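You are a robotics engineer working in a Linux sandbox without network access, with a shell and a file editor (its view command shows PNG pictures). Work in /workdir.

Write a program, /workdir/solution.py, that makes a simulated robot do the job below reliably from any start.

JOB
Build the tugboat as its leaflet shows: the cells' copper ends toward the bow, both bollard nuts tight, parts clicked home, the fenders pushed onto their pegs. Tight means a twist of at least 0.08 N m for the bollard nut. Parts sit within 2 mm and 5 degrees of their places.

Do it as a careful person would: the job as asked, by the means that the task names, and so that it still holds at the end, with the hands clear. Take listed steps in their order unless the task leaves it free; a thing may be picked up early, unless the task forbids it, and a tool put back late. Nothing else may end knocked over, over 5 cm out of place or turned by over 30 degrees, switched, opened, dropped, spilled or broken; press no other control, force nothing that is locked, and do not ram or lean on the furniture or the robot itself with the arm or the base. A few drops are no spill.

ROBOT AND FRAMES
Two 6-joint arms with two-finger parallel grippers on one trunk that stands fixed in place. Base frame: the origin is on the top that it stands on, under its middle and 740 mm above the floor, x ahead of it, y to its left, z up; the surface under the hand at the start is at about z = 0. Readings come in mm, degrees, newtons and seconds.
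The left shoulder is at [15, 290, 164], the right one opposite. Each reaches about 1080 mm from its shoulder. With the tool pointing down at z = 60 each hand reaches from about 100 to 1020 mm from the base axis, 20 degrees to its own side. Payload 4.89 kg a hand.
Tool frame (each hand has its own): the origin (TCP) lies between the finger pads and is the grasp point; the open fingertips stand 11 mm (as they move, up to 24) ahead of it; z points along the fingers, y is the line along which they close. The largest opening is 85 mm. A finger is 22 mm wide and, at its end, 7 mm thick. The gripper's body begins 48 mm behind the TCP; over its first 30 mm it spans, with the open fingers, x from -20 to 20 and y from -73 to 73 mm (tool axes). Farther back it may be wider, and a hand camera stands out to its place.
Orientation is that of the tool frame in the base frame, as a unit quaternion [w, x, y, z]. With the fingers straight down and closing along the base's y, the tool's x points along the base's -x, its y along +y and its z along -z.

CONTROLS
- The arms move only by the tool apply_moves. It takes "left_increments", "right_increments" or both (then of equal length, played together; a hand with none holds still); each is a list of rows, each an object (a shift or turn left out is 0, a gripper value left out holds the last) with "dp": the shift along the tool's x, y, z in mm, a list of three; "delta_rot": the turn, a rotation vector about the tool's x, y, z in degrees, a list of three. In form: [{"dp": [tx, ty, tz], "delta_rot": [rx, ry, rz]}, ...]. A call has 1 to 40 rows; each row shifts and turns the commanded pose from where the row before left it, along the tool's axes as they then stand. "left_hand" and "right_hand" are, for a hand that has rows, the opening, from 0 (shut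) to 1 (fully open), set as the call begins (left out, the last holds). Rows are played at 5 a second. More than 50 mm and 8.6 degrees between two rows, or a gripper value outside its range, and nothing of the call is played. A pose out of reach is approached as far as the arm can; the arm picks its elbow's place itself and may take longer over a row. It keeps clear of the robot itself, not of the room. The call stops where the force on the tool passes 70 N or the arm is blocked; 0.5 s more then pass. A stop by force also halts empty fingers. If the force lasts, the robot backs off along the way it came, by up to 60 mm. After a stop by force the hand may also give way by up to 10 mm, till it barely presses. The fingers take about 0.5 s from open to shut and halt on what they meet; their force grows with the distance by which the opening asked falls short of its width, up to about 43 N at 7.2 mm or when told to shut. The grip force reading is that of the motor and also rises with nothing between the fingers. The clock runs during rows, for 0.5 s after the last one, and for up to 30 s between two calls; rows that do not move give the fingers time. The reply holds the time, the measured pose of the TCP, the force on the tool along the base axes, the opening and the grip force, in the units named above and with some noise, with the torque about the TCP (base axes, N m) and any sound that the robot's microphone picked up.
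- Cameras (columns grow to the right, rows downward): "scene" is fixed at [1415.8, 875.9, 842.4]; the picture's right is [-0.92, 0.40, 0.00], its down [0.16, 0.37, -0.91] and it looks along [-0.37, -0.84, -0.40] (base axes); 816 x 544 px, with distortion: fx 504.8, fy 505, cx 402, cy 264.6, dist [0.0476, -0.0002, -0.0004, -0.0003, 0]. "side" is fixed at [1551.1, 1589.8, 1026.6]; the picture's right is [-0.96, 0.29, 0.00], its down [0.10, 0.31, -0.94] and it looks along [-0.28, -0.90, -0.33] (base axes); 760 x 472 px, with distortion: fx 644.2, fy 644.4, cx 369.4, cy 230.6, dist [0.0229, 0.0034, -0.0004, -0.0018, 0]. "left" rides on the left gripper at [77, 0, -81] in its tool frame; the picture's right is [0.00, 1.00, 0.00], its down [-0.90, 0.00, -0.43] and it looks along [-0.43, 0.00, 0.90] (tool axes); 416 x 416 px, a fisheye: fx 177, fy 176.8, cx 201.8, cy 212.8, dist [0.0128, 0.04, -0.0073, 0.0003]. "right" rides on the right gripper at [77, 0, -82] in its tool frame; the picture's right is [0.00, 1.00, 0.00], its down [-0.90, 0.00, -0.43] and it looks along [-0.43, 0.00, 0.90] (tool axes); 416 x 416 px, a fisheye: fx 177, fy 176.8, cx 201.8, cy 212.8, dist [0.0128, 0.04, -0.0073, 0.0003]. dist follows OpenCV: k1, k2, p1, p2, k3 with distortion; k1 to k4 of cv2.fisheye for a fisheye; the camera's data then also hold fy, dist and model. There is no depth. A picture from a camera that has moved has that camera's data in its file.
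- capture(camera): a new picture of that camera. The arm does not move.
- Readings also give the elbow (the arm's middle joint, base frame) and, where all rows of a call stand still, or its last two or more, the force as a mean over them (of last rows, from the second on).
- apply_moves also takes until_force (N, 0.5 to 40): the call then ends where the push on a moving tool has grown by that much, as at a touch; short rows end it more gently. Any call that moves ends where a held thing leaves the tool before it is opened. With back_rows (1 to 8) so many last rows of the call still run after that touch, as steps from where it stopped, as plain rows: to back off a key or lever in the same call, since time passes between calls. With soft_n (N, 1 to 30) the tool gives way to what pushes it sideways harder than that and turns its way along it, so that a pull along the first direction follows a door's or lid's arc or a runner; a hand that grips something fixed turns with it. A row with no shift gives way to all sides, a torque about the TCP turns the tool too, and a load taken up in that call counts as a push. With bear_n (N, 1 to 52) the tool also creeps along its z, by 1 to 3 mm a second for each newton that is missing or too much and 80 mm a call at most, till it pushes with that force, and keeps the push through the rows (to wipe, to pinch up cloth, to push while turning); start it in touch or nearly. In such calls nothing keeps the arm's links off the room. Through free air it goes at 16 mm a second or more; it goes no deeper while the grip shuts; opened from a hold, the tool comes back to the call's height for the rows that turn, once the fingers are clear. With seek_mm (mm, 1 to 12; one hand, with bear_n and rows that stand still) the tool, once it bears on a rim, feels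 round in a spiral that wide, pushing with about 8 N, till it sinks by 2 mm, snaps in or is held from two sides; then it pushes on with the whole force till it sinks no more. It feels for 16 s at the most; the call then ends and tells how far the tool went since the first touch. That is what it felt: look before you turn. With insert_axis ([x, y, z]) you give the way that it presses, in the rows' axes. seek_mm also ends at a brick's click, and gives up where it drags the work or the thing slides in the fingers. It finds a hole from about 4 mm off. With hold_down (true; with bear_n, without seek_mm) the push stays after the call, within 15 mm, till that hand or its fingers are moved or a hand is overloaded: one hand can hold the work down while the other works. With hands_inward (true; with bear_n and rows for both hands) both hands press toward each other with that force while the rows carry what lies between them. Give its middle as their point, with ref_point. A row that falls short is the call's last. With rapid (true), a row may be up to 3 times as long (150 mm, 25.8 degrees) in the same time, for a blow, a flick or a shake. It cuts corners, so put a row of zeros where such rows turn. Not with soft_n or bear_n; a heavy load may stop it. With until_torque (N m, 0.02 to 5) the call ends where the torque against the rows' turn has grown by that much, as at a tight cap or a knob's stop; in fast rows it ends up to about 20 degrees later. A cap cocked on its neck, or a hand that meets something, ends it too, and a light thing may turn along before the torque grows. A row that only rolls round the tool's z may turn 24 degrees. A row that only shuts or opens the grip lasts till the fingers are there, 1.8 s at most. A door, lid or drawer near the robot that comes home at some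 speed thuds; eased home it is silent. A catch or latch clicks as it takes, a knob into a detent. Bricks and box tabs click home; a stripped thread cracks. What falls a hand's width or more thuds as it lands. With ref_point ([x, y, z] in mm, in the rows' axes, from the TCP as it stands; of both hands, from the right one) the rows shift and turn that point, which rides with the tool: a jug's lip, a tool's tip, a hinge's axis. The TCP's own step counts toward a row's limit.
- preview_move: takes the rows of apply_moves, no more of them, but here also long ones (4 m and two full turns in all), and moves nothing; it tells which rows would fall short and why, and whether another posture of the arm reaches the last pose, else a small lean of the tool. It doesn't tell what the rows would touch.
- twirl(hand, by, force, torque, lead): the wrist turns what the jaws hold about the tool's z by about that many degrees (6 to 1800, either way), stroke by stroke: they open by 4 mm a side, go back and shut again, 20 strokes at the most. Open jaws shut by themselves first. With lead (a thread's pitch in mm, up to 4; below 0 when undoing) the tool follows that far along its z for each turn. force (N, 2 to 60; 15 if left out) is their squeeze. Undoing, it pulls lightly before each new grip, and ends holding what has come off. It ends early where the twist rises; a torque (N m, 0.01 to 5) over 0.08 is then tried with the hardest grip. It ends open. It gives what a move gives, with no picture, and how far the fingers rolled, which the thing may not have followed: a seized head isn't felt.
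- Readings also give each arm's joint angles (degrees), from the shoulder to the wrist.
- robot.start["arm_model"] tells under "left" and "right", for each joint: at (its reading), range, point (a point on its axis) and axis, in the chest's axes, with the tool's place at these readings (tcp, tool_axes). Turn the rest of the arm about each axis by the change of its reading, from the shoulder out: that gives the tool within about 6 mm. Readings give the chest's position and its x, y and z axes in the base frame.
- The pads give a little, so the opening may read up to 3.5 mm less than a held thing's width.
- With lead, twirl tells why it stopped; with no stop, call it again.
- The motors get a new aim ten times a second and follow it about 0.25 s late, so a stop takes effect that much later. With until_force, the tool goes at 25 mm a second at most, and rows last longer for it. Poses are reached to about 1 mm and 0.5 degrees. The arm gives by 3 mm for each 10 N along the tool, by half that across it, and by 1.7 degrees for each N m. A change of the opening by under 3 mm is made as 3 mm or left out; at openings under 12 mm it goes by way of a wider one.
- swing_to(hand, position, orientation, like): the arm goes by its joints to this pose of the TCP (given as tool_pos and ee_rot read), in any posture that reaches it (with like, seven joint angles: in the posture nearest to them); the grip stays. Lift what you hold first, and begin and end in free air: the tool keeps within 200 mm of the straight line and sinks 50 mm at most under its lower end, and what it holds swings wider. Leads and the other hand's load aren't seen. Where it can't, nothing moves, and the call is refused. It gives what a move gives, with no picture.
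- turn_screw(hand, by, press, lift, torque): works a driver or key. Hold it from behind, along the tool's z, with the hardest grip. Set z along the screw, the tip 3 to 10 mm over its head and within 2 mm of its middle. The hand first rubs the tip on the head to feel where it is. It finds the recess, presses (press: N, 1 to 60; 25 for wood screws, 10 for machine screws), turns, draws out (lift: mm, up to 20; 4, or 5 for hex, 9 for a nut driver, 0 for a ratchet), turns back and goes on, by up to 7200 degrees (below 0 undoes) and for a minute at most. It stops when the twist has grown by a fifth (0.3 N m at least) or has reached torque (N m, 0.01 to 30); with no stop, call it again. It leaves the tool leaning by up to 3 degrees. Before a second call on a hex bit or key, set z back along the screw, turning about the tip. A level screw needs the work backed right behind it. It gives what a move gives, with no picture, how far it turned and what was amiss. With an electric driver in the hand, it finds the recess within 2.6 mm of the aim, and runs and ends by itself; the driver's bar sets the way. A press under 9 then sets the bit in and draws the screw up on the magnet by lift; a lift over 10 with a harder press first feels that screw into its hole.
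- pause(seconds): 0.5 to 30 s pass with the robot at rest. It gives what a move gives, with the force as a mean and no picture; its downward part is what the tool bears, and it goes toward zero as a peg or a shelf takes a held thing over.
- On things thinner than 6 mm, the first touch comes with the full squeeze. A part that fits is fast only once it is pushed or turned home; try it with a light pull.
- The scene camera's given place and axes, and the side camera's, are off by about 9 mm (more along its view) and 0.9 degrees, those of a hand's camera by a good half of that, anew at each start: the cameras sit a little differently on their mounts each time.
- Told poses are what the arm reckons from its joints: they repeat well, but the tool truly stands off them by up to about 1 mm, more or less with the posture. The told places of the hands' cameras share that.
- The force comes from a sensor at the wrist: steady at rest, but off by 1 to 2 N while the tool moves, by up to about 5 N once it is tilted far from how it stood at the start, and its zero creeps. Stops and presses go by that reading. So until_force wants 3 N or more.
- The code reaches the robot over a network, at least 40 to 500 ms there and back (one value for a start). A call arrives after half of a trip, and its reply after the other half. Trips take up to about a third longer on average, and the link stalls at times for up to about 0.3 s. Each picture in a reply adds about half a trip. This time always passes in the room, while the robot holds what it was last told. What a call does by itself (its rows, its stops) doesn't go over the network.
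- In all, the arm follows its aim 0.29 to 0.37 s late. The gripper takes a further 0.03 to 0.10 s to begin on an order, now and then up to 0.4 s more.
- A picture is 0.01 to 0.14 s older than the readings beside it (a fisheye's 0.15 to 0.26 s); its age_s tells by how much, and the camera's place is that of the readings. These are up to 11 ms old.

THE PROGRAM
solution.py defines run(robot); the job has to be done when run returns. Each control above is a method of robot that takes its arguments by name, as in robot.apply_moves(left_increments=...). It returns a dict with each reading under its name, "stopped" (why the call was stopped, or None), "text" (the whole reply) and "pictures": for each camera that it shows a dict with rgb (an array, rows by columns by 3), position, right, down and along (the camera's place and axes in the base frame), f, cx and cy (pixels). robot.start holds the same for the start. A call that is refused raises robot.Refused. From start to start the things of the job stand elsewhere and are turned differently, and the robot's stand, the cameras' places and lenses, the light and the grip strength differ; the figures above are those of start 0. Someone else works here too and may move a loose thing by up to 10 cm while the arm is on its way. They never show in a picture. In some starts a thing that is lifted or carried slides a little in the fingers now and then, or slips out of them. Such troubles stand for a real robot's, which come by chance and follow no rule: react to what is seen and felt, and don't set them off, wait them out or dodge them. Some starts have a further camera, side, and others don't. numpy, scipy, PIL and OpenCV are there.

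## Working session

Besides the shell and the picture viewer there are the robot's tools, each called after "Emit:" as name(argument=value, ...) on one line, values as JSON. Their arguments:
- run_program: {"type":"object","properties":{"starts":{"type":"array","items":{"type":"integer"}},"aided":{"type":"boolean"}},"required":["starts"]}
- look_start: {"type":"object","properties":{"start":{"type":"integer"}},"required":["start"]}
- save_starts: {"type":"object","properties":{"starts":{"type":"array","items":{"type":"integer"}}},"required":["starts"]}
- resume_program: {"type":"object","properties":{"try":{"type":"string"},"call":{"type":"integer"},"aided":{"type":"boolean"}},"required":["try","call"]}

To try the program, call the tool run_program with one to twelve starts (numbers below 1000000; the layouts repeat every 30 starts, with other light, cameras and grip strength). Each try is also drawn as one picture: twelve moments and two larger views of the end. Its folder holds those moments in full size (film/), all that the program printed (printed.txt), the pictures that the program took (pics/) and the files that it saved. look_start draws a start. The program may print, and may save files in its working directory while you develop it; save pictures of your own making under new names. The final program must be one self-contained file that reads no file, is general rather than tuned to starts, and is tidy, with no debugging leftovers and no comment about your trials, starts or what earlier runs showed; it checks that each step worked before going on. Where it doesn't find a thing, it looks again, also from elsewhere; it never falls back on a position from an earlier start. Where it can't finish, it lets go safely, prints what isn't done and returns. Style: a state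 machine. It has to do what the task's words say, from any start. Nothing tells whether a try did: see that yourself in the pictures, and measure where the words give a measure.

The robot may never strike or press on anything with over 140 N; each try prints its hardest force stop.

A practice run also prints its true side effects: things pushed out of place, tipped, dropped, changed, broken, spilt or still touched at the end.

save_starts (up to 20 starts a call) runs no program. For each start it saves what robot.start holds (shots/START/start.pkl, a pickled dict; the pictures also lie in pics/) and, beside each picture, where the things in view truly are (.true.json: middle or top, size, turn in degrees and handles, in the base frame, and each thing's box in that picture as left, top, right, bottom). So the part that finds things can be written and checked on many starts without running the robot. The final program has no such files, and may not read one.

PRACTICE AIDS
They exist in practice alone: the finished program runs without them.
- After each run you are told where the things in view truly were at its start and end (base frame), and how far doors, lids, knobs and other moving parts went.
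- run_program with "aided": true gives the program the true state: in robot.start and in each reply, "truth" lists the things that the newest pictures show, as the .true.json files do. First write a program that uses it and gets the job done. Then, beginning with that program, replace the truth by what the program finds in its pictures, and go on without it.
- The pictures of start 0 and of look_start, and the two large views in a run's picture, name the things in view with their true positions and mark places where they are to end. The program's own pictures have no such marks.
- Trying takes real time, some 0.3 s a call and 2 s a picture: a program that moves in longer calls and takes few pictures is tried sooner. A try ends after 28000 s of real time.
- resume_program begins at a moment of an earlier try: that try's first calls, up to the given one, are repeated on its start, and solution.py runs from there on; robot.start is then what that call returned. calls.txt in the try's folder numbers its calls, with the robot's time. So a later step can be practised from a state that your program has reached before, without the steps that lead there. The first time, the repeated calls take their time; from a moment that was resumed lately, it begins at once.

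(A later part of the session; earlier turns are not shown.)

```bash
cd /workdir && cat src/40_find.py src/50_arm.py
```

```text
# ---------------------------------------------------------------------------------------------
# Finding things
# ---------------------------------------------------------------------------------------------

GRID = 3.0
SURE = 0.3


@dataclass(eq=False)
class Thing:
    kind: Kind
    pose: np.ndarray

    @property
    def placed(self):
        return self.kind.shape, self.pose

    @property
    def middle(self):
        return carry(self.pose, self.kind.shape.middle)

    def overlaps(self, other):
        return any(a.kind.shape.distance(carry(inverse(a.pose), b.middle[None]))[0] < 2
                   for a, b in ((self, other), (other, self)))


def ground(points, others):
    """The level and the paint of whatever is uppermost at each point's place on the bench."""
    eye = np.append(points[:, :2].mean(0), 2e4)
    rays = unit(points * (1, 1, 0) - eye)
    depths, paints = sight(eye, rays, others)
    return np.maximum(eye[2] + depths * rays[:, 2], 0), paints


def mismatch(kind, a, b):
    """The angle between two poses of a part, leaving out the turns that don't change it."""
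    twins = [a] + [a @ twin for twin in kind.twins]
    if kind.round:
        return min(angle(twin[:3, 2], b[:3, 2]) for twin in twins)
    return min(np.linalg.norm(spin(inverse(twin) @ b)) for twin in twins)


def guises(kind, pose):
    """All the poses that are the same to a part. Those of a round one begin with its y level."""
    twins = [pose] + [pose @ twin for twin in kind.twins]
    if not kind.round:
        return twins
    return [twin @ turn(EZ, heading(-twin[2, :2]) + roll) for twin in twins for roll in range(0, 360, 15)]


def resting(kind, down, yaw):
    """The pose of a part that lies on a level surface with its middle over the origin."""
    axis = np.cross(down, -EZ)
    tip = turn(unit(axis) if axis.any() else EX, angle(np.array(down, float), -EZ))
    pose = turn(EZ, yaw) @ tip @ shift(*-kind.shape.middle)
    return shift(z=-carry(pose, kind.shape.corners)[:, 2].min()) @ pose


@functools.lru_cache(maxsize=None)
def restings(kind):
    poses = []
    for down, yaw in itertools.product(kind.downs, range(0, 360, 30)):
        pose = resting(kind, down, yaw)
        if all(mismatch(kind, pose, other) > 12 for other in poses):
            poses.append(pose)
    return poses


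def unrest(kind, others):
    """A cost for steps from a pose that leave a part afloat, sunk in or leaning for no reason."""
    def cost(pose, steps):
        points = carry(pose, kind.shape.cloud[::1 + len(kind.shape.cloud) // 250])
        levels, _ = ground(points, others)
        turns = np.radians(steps[:, 3:])
        rise = steps[:, 2:3] + turns @ np.cross(points - carry(pose, kind.shape.middle), EZ).T
        gap = (points[:, 2] - levels + rise).min(1) / 3
        downs = unit(np.cross(turns, EZ) - EZ) @ pose[:3, :3]
        if kind.round:
            downs = np.column_stack([np.hypot(downs[:, 0], downs[:, 1]), 0 * gap, downs[:, 2]])
        known = unit(np.array(kind.downs, float))
        known = np.vstack([known, *(carry(twin, known) for twin in kind.twins)])
        lean = np.linalg.norm(downs[:, None] - known, axis=2).min(1) / (0.6 if np.ptp(levels) > 3 else 0.12)
        return 0.15 * gap ** 2 / (1 + gap ** 2) + 0.12 * lean ** 2 / (1 + lean ** 2)
    return cost


def nearest(views, point, count):
    """The views that show a point, the closest first."""
    showing = [view for view in views if view.shows(point[None])[0]]
    return sorted(showing, key=lambda view: np.linalg.norm(view.eye - point))[:count]


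class Patch:
    """A stretch of the bench, and the pixels at which some views show it."""

    def __init__(self, views, middle, half, others, ceiling=22.0):
        ticks = [np.arange(m - h, m + h + 1, GRID) for m, h in zip(middle, half)]
        self.size = tuple(map(len, ticks))
        self.points = np.array(list(itertools.product(*ticks, [0.0])))
        self.points[:, 2], paints = ground(self.points, others)
        self.open = (self.points[:, 2] < ceiling) & (paints != WOOD)
        self.views, self.samples = views, []
        over = self.points + 9 * EZ
        for view in views:
            seen = np.flatnonzero(view.sees(over, others) & self.open)
            weight = (200 / np.linalg.norm(over[seen] - view.eye, axis=1)) ** 4
            self.samples.append((seen, weight, view.cells(view.pixels(over[seen]))))

    def spots(self, kind, count, others):
        """The likeliest places for a kind of part."""
        areas = np.bincount(kind.shape.skin[:, 7].astype(int), kind.shape.skin[:, 6])[:ANY]
        paints = np.flatnonzero(areas > 0.1 * areas.sum())[:, None]
        total, weights = np.full(len(self.points), -0.05), np.full(len(self.points), 0.05)
        for view, (seen, weight, cells) in zip(self.views, self.samples):
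            total[seen] += weight * np.maximum(view.odds(paints, cells, others).max(0), -1)
            weights[seen] += weight
        merit = (total / weights).reshape(self.size)
        merit = cv2.GaussianBlur(merit, (0, 0), 0.33 * kind.shape.radius / GRID).ravel()
        spots = []
        while len(spots) < count and merit.max() > -0.8:
            spots.append(self.points[merit.argmax()])
            merit[np.linalg.norm((self.points - spots[-1])[:, :2], axis=1) < max(kind.shape.radius, 18)] = -9
        return spots


def rate(kind, pose, views, others):
    """What the pictures say for a part that lies so, and that as a share of the most they could."""
    total, most = scores(kind.shape, pose, views, others=others)
    total = total[0] - most * unrest(kind, others)(pose, np.zeros((1, 6)))[0]
    return total, total / (most + 20)


def polish(kind, pose, views, others, rough=1.0):
    spread = rough * np.array([2.5, 2.5, 2.5, 8, 8, 8]) * np.repeat([1, min(1, 25 / kind.shape.radius)], 3)
    return climb(kind.shape, pose, views, spread, others, cost=unrest(kind, others))


def identify(kind, spot, views, others, kept=4):
    """The pose in which a part best explains the pictures of a spot, with its rating."""
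    reach = 6 + 0.3 * min(kind.shape.radius, 50)
    ticks = np.linspace(-reach, reach, 9)
    steps = np.array(list(itertools.product(ticks, ticks, (0,), (0,), (0,), (-10, 0, 10))))
    around = spot + np.insert(circle((0, 0), 0.6 * kind.shape.radius, 8), 2, 0, axis=1)
    levels = np.unique(np.round(np.quantile(ground(around, others)[0], (0.15, 0.85)) / 4.5) * 4.5)
    trials = []
    for rest, level in itertools.product(restings(kind), levels):
        pose = shift(*spot[:2], level) @ rest
        total, _ = scores(kind.shape, pose, views[:3], steps, others)
        trials.append((total.max(), nudge(pose, steps[total.argmax()], carry(pose, kind.shape.middle))))
    picked = []
    for _, pose in sorted(trials, key=lambda trial: -trial[0]):
        if len(picked) < kept and all(mismatch(kind, pose, other) > 25 for other in picked):
            picked.append(pose)
    poses = [polish(kind, pose, views, others) for pose in picked]
    pose = polish(kind, max(poses, key=lambda p: rate(kind, p, views, others)[0]), views, others, 0.6)
    return *rate(kind, pose, views, others), pose


def recognise(kinds, spot, views, others, kept=4):
    """Which of some kinds best explains the pictures of a spot: its share, and the thing."""
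    finds = [(identify(kind, spot, views, others, kept), kind) for kind in kinds]
    (_, share, pose), kind = max(finds, key=lambda find: find[0][0])
    return share, Thing(kind, pose)


def search(wanted, patch, others):
    """The likeliest things on a patch, up to the wanted number of each kind."""
    finds, tried = [], []

    def best(least):
        things = []
        for share, thing in sorted(finds, key=lambda find: -find[0]):
            room = sum(other.kind is thing.kind for other in things) < wanted[thing.kind]
            if share > least and room and not any(thing.overlaps(other) for other in things):
                things.append(thing)
        return things

    total = sum(wanted.values())
    ranked = itertools.zip_longest(*(patch.spots(kind, total + 4, others) for kind in wanted))
    for spot in (spot for rank in ranked for spot in rank if spot is not None):
        views = nearest(patch.views, spot, 4)
        if len(best(1.8 * SURE)) < total and len(views) > 1 and all(np.linalg.norm(spot - s) > 12 for s in tried):
            tried.append(spot)
            finds.append(recognise(wanted, spot, views, others))
    return best(0.6 * SURE)


def take_stock(wanted, patch, mat, others):
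    """Search the rack, then group by group, so that each find explains its part of the pictures."""
    racked = []
    for slot in RACK:
        views = nearest(patch.views, (mat @ slot)[:3, 3], 4)
        pose = climb(FENDER.shape, mat @ slot, views, (1, 1, 1, 3, 3, 3), others)
        racked.append((rate(FENDER, pose, views, others)[1], pose))
    racked = sorted(racked, key=lambda find: -find[0])[:wanted[FENDER]]
    things = [Thing(FENDER, pose) for share, pose in racked if share > SURE]
    wanted = wanted - Counter({FENDER: len(things)})
    for group in ALIKE:
        known = others + [thing.placed for thing in things]
        things += search({kind: wanted[kind] for kind in group if wanted[kind]}, patch, known)
    return things


def level_out(thing, views, others):
    """The exact pose of a thing. One that lies nearly flat on level ground lies quite flat."""
    kind, pose = thing.kind, fit(thing.kind.shape, thing.pose, views, (1, 1, 1, 3, 3, 3), others)
    points = carry(pose, kind.shape.corners)
    levels, _ = ground(points, others)
    for guise, down in itertools.product(guises(kind, pose), unit(np.array(kind.downs, float))):
        below = guise[:3, :3] @ down
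        if angle(below, -EZ) < 4.5 and np.ptp(levels) < 1 and abs(points[:, 2].min() - levels[0]) < 2.5:
            pose = nudge(guise, np.r_[0, 0, 0, np.degrees(np.cross(below, -EZ))], thing.middle)
            pose = raised(pose, levels[0] - carry(pose, kind.shape.corners)[:, 2].min())
            return fit(kind.shape, pose, views, (1, 1, 0.1, 0.1, 0.1, 3), others)
    return pose


def balance(views, mat):
    """Learn a camera's colour cast from the green of the mat."""
    points = carry(mat, [(x, y, 0) for x in range(-140, 141, 10) for y in range(-300, 301, 10)])
    colours = np.concatenate([sample(view.smooth, view.pixels(points[view.shows(points)])) for view in views])
    tints = colours / (colours.mean(1, keepdims=True) + 1)
    tint = np.median(tints, axis=0)
    tint = np.median(tints[np.linalg.norm(tints - tint, axis=1) < 0.1], axis=0)
    views[0].camera.cast = tint / tint.mean() / MAT_TINT
    for view in views:
        vars(view).pop("colours", None)


def find_boat(shape, patch, others):
    """The pose of the boat, which stands level on the mat somewhere on a patch, or None."""
    steps = np.array(list(itertools.product(range(-40, 41, 10), range(-40, 41, 10), (0,), (0,), (0,), (-10, 0, 10))))
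    trials, views = [], patch.views
    for spot, yaw in itertools.product(patch.spots(HULL, 3, others), range(0, 360, 30)):
        pose = shift(*spot[:2], MAT_TOP) @ turn(EZ, yaw)
        total, _ = scores(shape, pose, views, steps, others)
        trials.append((total.max(), nudge(pose, steps[total.argmax()], carry(pose, shape.middle))))
    finds = []
    for _, pose in sorted(trials, key=lambda trial: -trial[0])[:4]:
        for reach in (15, 6):
            pose = climb(shape, pose, views, reach * np.array([1, 1, 0, 0, 0, 0.4]), others)
        total, most = scores(shape, pose, views, others=others)
        finds.append((total[0], total[0] > 0.42 * most, pose))
    _, sure, pose = max(finds, key=lambda find: find[0], default=(0, False, None))
    return pose if sure else None


def find_fixtures(hull, views):
    """The poses of the bench's front edge, the mat and the leaflet, sought round the hull."""
    others = [(HULL.shape, hull)]
    x, y = hull[:2, 3]
    for kind, pose, spread in ((WORKMAT, shift(x + 62, y, MAT_TOP), (20, 20, 0, 0, 0, 2)),
                               (BENCHTOP, shift(x + 260, y), (40, 0, 0, 0, 0, 2)),
                               (LEAFLET, shift(x - 135, y / 2), (20, 50, 0, 0, 0, 4))):
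        for rough in (1, 1, 0.4):
            pose = climb(kind.shape, pose, views, rough * np.array(spread), others)
        others.append((kind.shape, pose))
    return others

# ---------------------------------------------------------------------------------------------
# The arms
# ---------------------------------------------------------------------------------------------

UPPER_ARM, FOREARM, WRIST_LINK, WRIST_BACK, SIDESTEP = 425.0, 392.0, 100.0, 242.0, 134.0
DOWN = turn(EY, 180)
HAND_BALLS = np.array([(0, 0, -190, 42), (0, 0, -150, 42), (0, 0, -110, 45), (75, 0, -102, 28),
                       (-40, 0, -100, 27), (0, 40, -75, 36), (0, -40, -75, 36), (0, 0, -10, 40)], float)


class Trouble(Exception):
    """A step did not go as it should."""


class Slipped(Trouble):
    """A hand has lost what it held."""


class Strayed(Trouble):
    """The boat is not where it was."""


def stance(point, yaw, tilt=0.0, seen_at=(0, 0, 0)):
    """A pose of the tool that has a point at a place of its own frame. Tilt lowers the camera."""
    return shift(*point) @ turn(EZ, yaw) @ turn(EY, -tilt) @ DOWN @ shift(*-np.array(seen_at, float))


def slant(tool):
    return angle(tool[:3, 2], -EZ)


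def way_in(tool):
    """The steepest way down that keeps to the plane of the pads."""
    return unit(tool[2, 1] * tool[:3, 1] - EZ)


def gap(shape, pose, others, limit):
    """How far a placed shape is from other (shape, pose) pairs, if that is under the limit."""
    least, corners = limit, carry(pose, shape.corners)
    low, high = corners.min(0) - limit, corners.max(0) + limit
    for other, place in others:
        theirs = carry(place, other.corners)
        if (theirs.min(0) < high).all() and (theirs.max(0) > low).all():
            points = carry(inverse(pose) @ place, other.cloud)
            near = ((points > shape.corners.min(0) - limit) & (points < shape.corners.max(0) + limit)).all(1)
            least = min(least, shape.distance(points[near]).min(initial=limit))
            near = ((corners > theirs.min(0) - limit) & (corners < theirs.max(0) + limit)).all(1)
            least = min(least, other.distance(carry(inverse(place), corners[near])).min(initial=limit))
    return least


class Hand:
    """One arm with its gripper and camera, and its latest readings."""

    def __init__(self, name, side, start):
        self.name, self.side, self.camera = name, side, Camera()
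        self.base = np.add(start["arm_model"][name]["point"][0], start["chest position"])
        self.load, self.grasp = None, None
        self.read(start)

    def read(self, reply):
        w, *xyz = reply[f"{self.name}_ee_rot"]
        self.pose = shift(*reply[f"{self.name}_tool_pos"])
        self.pose[:3, :3] = Rotation.from_quat([*xyz, w]).as_matrix()
        self.opening = reply[f"{self.name}_grip_width"]
        self.force = np.array(reply[f"{self.name}_contact_force"])

    def posture(self, tool):
        """The wrist's roll and balls that cover the arm at a pose, or None where it can't get."""
        wrist = tool[:3, 3] - WRIST_BACK * tool[:3, 2] - self.base
        if np.hypot(*wrist[:2]) < 2 * SIDESTEP:
            return None
        swing = np.arctan2(wrist[1], wrist[0]) + self.side * np.arcsin(SIDESTEP / np.hypot(*wrist[:2]))
        ahead, left = np.array([np.cos(swing), np.sin(swing), 0]), np.array([-np.sin(swing), np.cos(swing), 0])
        link = np.cross(tool[:3, 2], left)
        knuckle = wrist - WRIST_LINK * unit(link)
        reach = np.hypot(knuckle @ ahead, knuckle[2])
        if np.linalg.norm(link) < 0.45 or not 200 < reach < UPPER_ARM + FOREARM - 45:
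            return None
        lift = np.arctan2(knuckle[2], knuckle @ ahead) + np.arccos(
            (reach ** 2 + UPPER_ARM ** 2 - FOREARM ** 2) / (2 * reach * UPPER_ARM))
        elbow, inward = UPPER_ARM * (np.cos(lift) * ahead + np.sin(lift) * EZ), -self.side * SIDESTEP * left
        limbs = ((0.7 * inward, 1.18 * inward, 66, 3), (1.03 * inward, 1.03 * inward + elbow, 63, 18),
                 (1.1 * inward + elbow, elbow, 58, 3), (elbow, knuckle - inward, 40, 10),
                 (knuckle - 1.1 * inward, knuckle + 0.1 * inward, 48, 5),
                 (1.1 * knuckle - 0.1 * wrist, 1.1 * wrist - 0.1 * knuckle, 47, 4))
        balls = [np.linspace([*(self.base + a), r], [*(self.base + b), r], n) for a, b, r, n in limbs]
        balls.append(np.column_stack([carry(tool, HAND_BALLS[:, :3]), HAND_BALLS[:, 3]]))
        return heading([-tool[:3, 0] @ link, -tool[:3, 1] @ link]), np.concatenate(balls)

    def line(self, start, goal, step, turning=8.0):
        """Poses on the straight way between two, rolled the way that the wrist's range allows."""
        swing = unit(np.cross(start[:3, 2], goal[:3, 2])) * angle(start[:3, 2], goal[:3, 2])
        twist = spin(inverse(turn(swing, 1) @ start) @ goal)[2]

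        def at(share):
            pose = turn(swing, share) @ start @ turn(EZ, twist * share)
            pose[:3, 3] = start[:3, 3] + share * (goal - start)[:3, 3]
            return pose

        rolls = [posture[0] for posture in map(self.posture, map(at, np.linspace(0, 1, 5))) if posture]
        if rolls:
            twist += np.unwrap(rolls, period=360)[-1] - rolls[-1]
        count = max(np.linalg.norm((goal - start)[:3, 3]) / step, np.hypot(np.linalg.norm(swing), twist) / turning)
        return [at(share) for share in np.linspace(0, 1, int(count) + 2)[1:]]


class Body:
    """The robot's moves, and the room that they need."""

    def __init__(self, robot):
        self.robot = robot
        self.left, self.right = Hand("left", 1, robot.start), Hand("right", -1, robot.start)
        self.hands = self.left, self.right
        self.sounds = []

    def other(self, hand):
        return self.right if hand is self.left else self.left

    def note(self, reply):
        for hand in self.hands:
            hand.read(reply)
        if reply.get("heard"):
            self.sounds.append(reply["heard"])
        for hand in self.hands:
            if hand.load and ("left the tool" in (reply["stopped"] or "") or hand.opening < hand.grasp.width - 5):
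                raise Slipped(f"the {hand.load.kind.name} slipped out of the fingers")
        return reply["stopped"]

    def play(self, hand, path, opening=None, **options):
        """Lead a hand through poses. Returns why it was stopped, or None."""
        steps = [inverse(a) @ b for a, b in zip([hand.pose] + path, path)]
        rows = [{"dp": np.round(s[:3, 3], 4).tolist(), "delta_rot": np.round(spin(s), 4).tolist()} for s in steps]
        if opening is not None:
            options[f"{hand.name}_hand"] = float(np.clip(opening / WIDEST, 0, 1))
        for first in range(0, len(rows), 40):
            options[f"{hand.name}_increments"] = rows[first:first + 40]
            stopped = self.note(self.robot.apply_moves(**options))
            if stopped:
                return stopped
        return None

    def still(self, hand, rows=1, opening=None, **options):
        return self.play(hand, [hand.pose] * rows, opening, **options)

    def go(self, hand, path, opening=None):
        stopped = self.play(hand, path + path[-1:], opening)
        if stopped or np.linalg.norm((hand.pose - path[-1])[:3, 3]) > 20:
            raise Trouble(stopped or f"the {hand.name} hand fell short")

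    def settle(self, hand, goal, within=0.3):
        """Get to a nearby pose as exactly as the arm can."""
        for _ in range(4):
            if np.linalg.norm((hand.pose - goal)[:3, 3]) < within and abs(spin(inverse(goal) @ hand.pose)).max() < 0.4:
                break
            self.go(hand, hand.line(hand.pose, goal, 15))

    def lift(self, hand, by):
        """Draw a hand straight up, also from where it bears on something."""
        goal = raised(hand.pose, by)
        for _ in range(2):
            if goal[2, 3] - hand.pose[2, 3] > 3:
                self.play(hand, hand.line(hand.pose, goal, 8) + [goal])

    def feel(self, hand, goal, force=4.0):
        """Go slowly toward a pose. Returns whether something was met on the way."""
        return bool(self.play(hand, hand.line(hand.pose, goal, 4, 2), until_force=force))

    def bear(self, hand, way, force, rows=7, **options):
        """Push a way with a force."""
        axis = np.round(way @ hand.pose[:3, :3], 4).tolist()
        return self.still(hand, rows, bear_n=force, insert_axis=axis, **options)

    def snap(self, hand):
        picture = self.robot.capture(camera=hand.name)["pictures"][hand.name]
        return View(picture, hand.camera, hand.pose, hand.opening)
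```

```bash
cd /workdir && cat src/60_shop.py src/70_plan.py
```

```text
# ---------------------------------------------------------------------------------------------
# What is known to be on the bench, and getting about over it
# ---------------------------------------------------------------------------------------------

CRUISE = 62.0
LENS = (77, 0, -81)


def from_board(points):
    """How far points of the leaflet's frame are from its board."""
    local = carry(turn(EY, 30), points - (-77.5, 0, 135))
    return np.linalg.norm(np.maximum(np.abs(local) - (3, 210, 150), 0), axis=1)


class Shop(Body):
    """The robot among the things that it has seen."""

    def __init__(self, robot):
        super().__init__(robot)
        self.boat = None
        self.fixtures = {}
        self.loose = []

    def others(self, *without):
        things = [self.boat, *self.fixtures.values(), *self.loose]
        return [thing.placed for thing in things if thing and thing not in without]

    def arm_gap(self, hand, tool, roll=165, slid=0.0):
        """How far the arm keeps from the leaflet, were that slid so far. Minus infinity where it can't get."""
        posture = hand.posture(tool)
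        if posture is None or abs(posture[0]) > roll:
            return -np.inf
        if LEAFLET not in self.fixtures:
            return np.inf
        centres, radii = posture[1][:, :3], posture[1][:, 3]
        arm = slice(-len(HAND_BALLS))
        by_boat = np.linalg.norm((centres - self.boat.pose[:3, 3])[:, :2], axis=1) < 120
        if (centres[:, 2] - radii < np.where(by_boat, self.boat.kind.shape.corners[:, 2].max() + 25, 60))[arm].any():
            return -np.inf
        return (from_board(carry(inverse(self.fixtures[LEAFLET].pose), centres) - slid * EY) - radii).min()

    def apart(self, hand, tool, theirs):
        """How far the arms keep from each other with their tools at these poses."""
        postures = hand.posture(tool), self.other(hand).posture(theirs)
        if None in postures:
            return np.inf
        (_, a), (_, b) = postures
        return (cdist(a[:, :3], b[:, :3]) - a[:, 3:] - b[:, 3]).min()

    def travel(self, hand, goal, opening=None):
        """Go up, across and down to a pose, no higher than the things on the way ask for."""
        shapes = [(gripper(round(hand.opening if opening is None else opening)), np.eye(4))]
        shapes += [hand.load.placed] if hand.load else []
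        far = np.linalg.norm((goal - hand.pose)[:2, 3]) > 70
        step, others = 30 if hand.load else 45, self.others()
        allowed = min(5.0, *(self.arm_gap(hand, tool, 180) - 3 for tool in (hand.pose, goal)))

        def clear(tool):
            return self.arm_gap(hand, tool, 174) > allowed and self.apart(hand, tool, self.other(hand).pose) > 8 and all(
                gap(shape, tool @ place, others, 14) > 12
                and carry(tool @ place, shape.corners)[:, 2].min() > far * CRUISE for shape, place in shapes)

        for level in max(hand.pose[2, 3], goal[2, 3]) + np.arange(0, 300, 15):
            up, over = (raised(pose, level - pose[2, 3]) for pose in (hand.pose, goal))
            if clear(up) and clear(over) and all(map(clear, hand.line(up, over, 30))):
                if level > hand.pose[2, 3] + 1:
                    self.go(hand, hand.line(hand.pose, up, step))
                across = hand.line(hand.pose, over, step)
                down = hand.line(over, goal, step) if level > goal[2, 3] + 1 else []
                return self.go(hand, across + [over] * bool(down) + down, opening)
        raise Trouble(f"no free way for the {hand.name} hand")

    def park(self, hand, slid=0.0):
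        """Take a hand out of the way, as far to its own side as the leaflet allows, also when slid so far."""
        homes = [stance((x, hand.side * y, z), 0) for x, y, z in (
            (480, 500, 300), (500, 440, 380), (520, 390, 460), (540, 350, 520), (520, 310, 540))]
        home = max(homes, key=lambda home: min(self.arm_gap(hand, home), self.arm_gap(hand, home, slid=slid), 25))
        if np.linalg.norm((hand.pose - home)[:3, 3]) > 10:
            self.travel(hand, home)

    def vantage(self, hand, point, tool, others):
        """A pose to look at a point from: the one given, or that leant or raised to where there is room."""
        leans = [turn(EZ, 0)] + [turn(axis, by) for by in (10, 20, 30)
                                 for axis in (-EY, hand.side * EX, unit(hand.side * EX - EY))]
        for height, lean in itertools.product((0, 30, 70), leans):
            leant = shift(*point + height * EZ) @ lean @ shift(*-point) @ tool
            eye = carry(leant, LENS)
            if self.arm_gap(hand, leant) > 8 and gap(gripper(WIDEST), leant, self.others(), 14) > 12 and (
                    sight(eye, unit(point - eye)[None], others)[0][0] > np.linalg.norm(point - eye) - 8):
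                return leant
        return None

    def look(self, hand, aims, past=()):
        """Pictures from such poses as there is room for, with a free sight past some things.

        An aim holds the arguments of stance.
        """
        self.park(self.other(hand))
        views = []
        for aim in aims:
            tool = self.vantage(hand, np.array(aim[0], float), stance(*aim), past)
            if tool is not None:
                self.travel(hand, tool, WIDEST)
                views.append(self.snap(hand))
        return views

# ---------------------------------------------------------------------------------------------
# Choosing how to hold a part
# ---------------------------------------------------------------------------------------------

STEEPEST = 56.0
DETOUR, TURN_OVER = 14.0, 40.0
OPEN_TO_LEAVE = 6


@dataclass(eq=False)
class Grasp:
    """The tool's pose in a part's frame, the fingers' width on it and before, and its riskiness."""
    tool: np.ndarray
    width: int
    opening: int
    cost: float = 0.0


@functools.lru_cache(maxsize=None)
def grasps(kind):
    found = []
    for (point, axis, width), sign in itertools.product(kind.grips, (1, -1)):
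        frame, across = shift(*point), np.roll(axis, 1)
        frame[:3, :3] = np.column_stack([np.cross(sign * axis, across), sign * axis, across])
        by_ends = kind.round and axis is EZ
        for degrees in np.arange(0, 15 if by_ends else 360, 7.5):
            turned = frame @ turn(EY, degrees)
            for depth, aside, spare in itertools.product((3, 4.5, 7, 11), (0, 4, -4, 7, -7), (12, 6)):
                cost = 10 / depth + 0.04 * aside ** 2 + 0.5 * (12 - spare) + 3 * by_ends
                found.append(Grasp(turned @ shift(aside, 0, depth - tip_lead(width)), width, width + spare, cost))
    return found


def leaning(poses, options, most=STEEPEST):
    """The cost of the tool's lean, for each pose of a part and each grasp."""
    upward = np.array(poses)[:, 2, :3] @ np.array([grasp.tool[:3, 2] for grasp in options]).T
    degrees = np.degrees(np.arccos(np.clip(-upward, -1, 1)))
    return np.where(degrees <= most, 0.05 * degrees + 0.0015 * degrees ** 2, np.inf)


def lowest(poses, options):
    """How high the lowest fingertip corner stands, for each pose of a part and each grasp."""
    tips = np.array([[(x, y * (grasp.width / 2 + 4), tip_lead(grasp.width), 1) for x in (-11, 11) for y in (-1, 1)]
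                     for grasp in options])
    return np.einsum("pi,gij,gkj->pgk", np.array(poses)[:, 2], [grasp.tool for grasp in options], tips, optimize=True).min(2)


def lack(room):
    """The cost of having so little room."""
    return np.where(room > -0.5, 1.5 * np.maximum(3 - room, 0) ** 2, np.inf)


def fall(rests, options):
    """From how high a part has to be let go for the fingers to keep off the mat, and the cost."""
    height = np.maximum(3 - lowest(rests, options), 0)
    return height, np.where(height < 7.5, height, np.inf) + leaning(rests, options)


def detours(seat):
    """Each way to lay a part down, with the cost of the turns that it then still needs."""
    ups = [guise[2, :3] for guise in guises(seat.kind, seat.pose)]
    rests = [resting(seat.kind, down, 0) for down in seat.kind.downs]
    return [(DETOUR + TURN_OVER * round(min(angle(rest[2, :3], up) for up in ups) / 90), guises(seat.kind, rest))
            for rest in rests]


def squeeze(tool, width, opening, way, others):
    """The cost of the room that the hand lacks at a pose and on its way there."""
    room = min(3.0, carry(tool, gripper(width).corners)[:, 2].min())
    for wide, back in ((width, 0), (opening, 0), (opening, 12), (opening, 35)):
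        if room > -0.5:
            room = min(room, gap(gripper(wide), shift(*-back * way) @ tool, others, 3))
    return float(lack(room))


class Planner(Shop):
    """Weighs hands, grasps and places against each other."""

    def __init__(self, robot):
        super().__init__(robot)
        self.shunned = []

    def strain(self, hand, tool):
        """The cost of a pose to an arm. Poses like one that led to trouble cost more."""
        room = self.arm_gap(hand, tool)
        if room < 4:
            return np.inf
        failures = sum(who is hand and np.linalg.norm((tool - old)[:3, 3]) < 30
                       and np.linalg.norm(spin(inverse(old) @ tool)) < 25 for who, old in self.shunned)
        across = -hand.side * tool[1, 3]
        return max(0.0, 15 - room) + 0.004 * max(0.0, across) + 0.05 * max(0.0, across - 200) + 8 * failures

    def easiest(self, hand, grasp, poses, limit, hindrance, most=STEEPEST):
        """Of some poses of a part, the one at which a hand holds it most easily, with the cost."""
        leans, best = leaning(poses, [grasp], most)[:, 0], (np.inf, None)
        tools = [pose @ grasp.tool for pose in poses]
        costs = [lean + self.strain(hand, tool) if lean < limit else np.inf for lean, tool in zip(leans, tools)]
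        for index in np.argsort(costs, kind="stable"):
            if costs[index] >= min(limit, best[0]) - 0.05:
                break
            cost = costs[index] + hindrance(poses[index], tools[index])
            if cost < min(limit, best[0]):
                best = cost, poses[index]
        return best

    def picking(self, hand, grasp, part, limit):
        others = self.others(part)

        def hindrance(pose, tool):
            if gap(gripper(grasp.opening), tool, [part.placed], 2) < 1.5:
                return np.inf
            return squeeze(tool, grasp.width, grasp.opening, way_in(tool), others) + 12 * abs(tool[2, 1])

        return self.easiest(hand, grasp, guises(part.kind, part.pose), limit, hindrance)

    def seating(self, hand, grasp, seat, others, limit):
        way = self.boat.pose[:3, :3] @ seat.way

        def hindrance(pose, tool):
            cost = squeeze(tool, grasp.width, grasp.width + OPEN_TO_LEAVE, way, others)
            return cost + self.backing(hand, tool, seat)[0] if seat.kind is FENDER and cost < limit else cost

        return self.easiest(hand, grasp, guises(seat.kind, self.boat.pose @ seat.pose), limit, hindrance, seat.lean)

    def backing(self, hand, tool, seat):
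        """The pose in which the other hand's shut fingers back the peg opposite a fender's."""
        helper, best = self.other(hand), (np.inf, None)
        place = self.boat.pose @ shift(*seat.pose[:3, 3] * (1, 0, 1) + (PEG_END + 1) * seat.way - EZ)
        for tilt, lean in itertools.product((10, 20, 30), (0, 15, 30, 45)):
            pose = place @ turn(EY, helper.side * lean) @ stance(
                (0, 0, 0), heading(-seat.way), tilt, (-11, 0, tip_lead(0)))
            room = min(self.apart(hand, tool, pose), self.apart(hand, raised(tool, 30), pose))
            cost = self.strain(helper, pose) + 0.5 * max(0.0, 25 - room) + 0.02 * (tilt + lean)
            if room > 8 and cost < best[0] and gap(gripper(0), pose, [self.boat.placed], 1) > 0:
                best = cost, pose
        return best

    def free_spots(self, hand, near, others):
        """The roomiest places on the mat that a hand gets to easily."""
        ticks = [np.arange(-half - 6, half + 9, 6) for half in MAT_HALF]
        points = carry(self.fixtures[WORKMAT].pose, list(itertools.product(*ticks, [0.0])))
        free = np.abs(ground(points, others)[0] - MAT_TOP) < 0.7
        room = 6 * cv2.distanceTransform(free.reshape(len(ticks[0]), -1).astype(np.uint8), cv2.DIST_L2, 5).ravel()
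        merit, spots = np.minimum(room, 60) - 0.04 * np.linalg.norm(points - near, axis=1), []
        merit[room < 20] = -np.inf
        while len(spots) < 4 and merit.max() > -np.inf:
            spot = points[merit.argmax()]
            merit[np.linalg.norm(points - spot, axis=1) < 45] = -np.inf
            if self.strain(hand, stance(spot + 30 * EZ, 0)) < 1:
                spots.append(spot)
        return spots

    def laying(self, hand, grasp, seat, spots, others, limit):
        """The best place and way to lay a part down, so as to take it anew."""
        def hindrance(pose, tool):
            if gap(seat.kind.shape, raised(pose, 6), others, 5) < 4.5 or abs(tool[2, 1]) > 0.2:
                return np.inf
            return squeeze(tool, grasp.width, grasp.width + OPEN_TO_LEAVE, -EZ, others)

        best = np.inf, None
        for cost, rests in sorted(detours(seat), key=lambda detour: detour[0]):
            heights, costs = (column[:, 0] for column in fall(rests, [grasp]))
            rest = raised(rests[costs.argmin()], heights[costs.argmin()])
            for rank, spot in enumerate(spots):
                extra = cost + heights[costs.argmin()] + 0.3 * rank
                if cost + costs.min() + 0.3 * rank < min(limit, best[0]):
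                    poses = [shift(*spot) @ turn(EZ, yaw) @ rest for yaw in range(0, 360, 30)]
                    own, pose = self.easiest(hand, grasp, poses, min(limit, best[0]) - extra, hindrance)
                    best = best if pose is None else (extra + own, pose)
        return best

    def choose_grasp(self, part, seat):
        """The hand, the grasp and the part's matching pose that get it to its seat most easily."""
        options, others = grasps(part.kind), self.others(part)
        poses, floor = guises(part.kind, part.pose), carry(part.pose, part.kind.shape.corners)[:, 2].min()
        floor = min(floor, ground(part.middle + np.insert(circle((0, 0), 12, 8), 2, 0, axis=1), others)[0].min())
        picks = (leaning(poses, options) + lack(lowest(poses, options) - floor)).min(0) + [g.cost for g in options]
        direct = leaning(guises(seat.kind, seat.pose), options, seat.lean).min(0)
        later = np.min([cost + fall(rests, options)[1].min(0) for cost, rests in detours(seat)], axis=0)
        spots = {hand: self.free_spots(hand, part.middle, others) for hand in self.hands}
        hands = sorted(self.hands, key=lambda hand: -hand.side * part.middle[1])
        bounds, best, plan = np.concatenate([picks + direct, picks + later]), 150.0, None
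        for index in np.argsort(bounds):
            if bounds[index] > best - 0.3:
                break
            grasp, onward = options[index % len(options)], bounds[index] - picks[index % len(options)]
            for hand in hands:
                cost, pose = self.picking(hand, grasp, part, best - grasp.cost - onward)
                left = best - grasp.cost - cost
                if pose is not None:
                    cost += grasp.cost + (self.seating(hand, grasp, seat, others, left) if index < len(options) else
                                          self.laying(hand, grasp, seat, spots[hand], others, left))[0]
                if cost < best:
                    best, plan = cost, (hand, grasp, pose)
        if plan is None:
            raise Trouble(f"no way to take the {part.kind.name}")
        return plan
```

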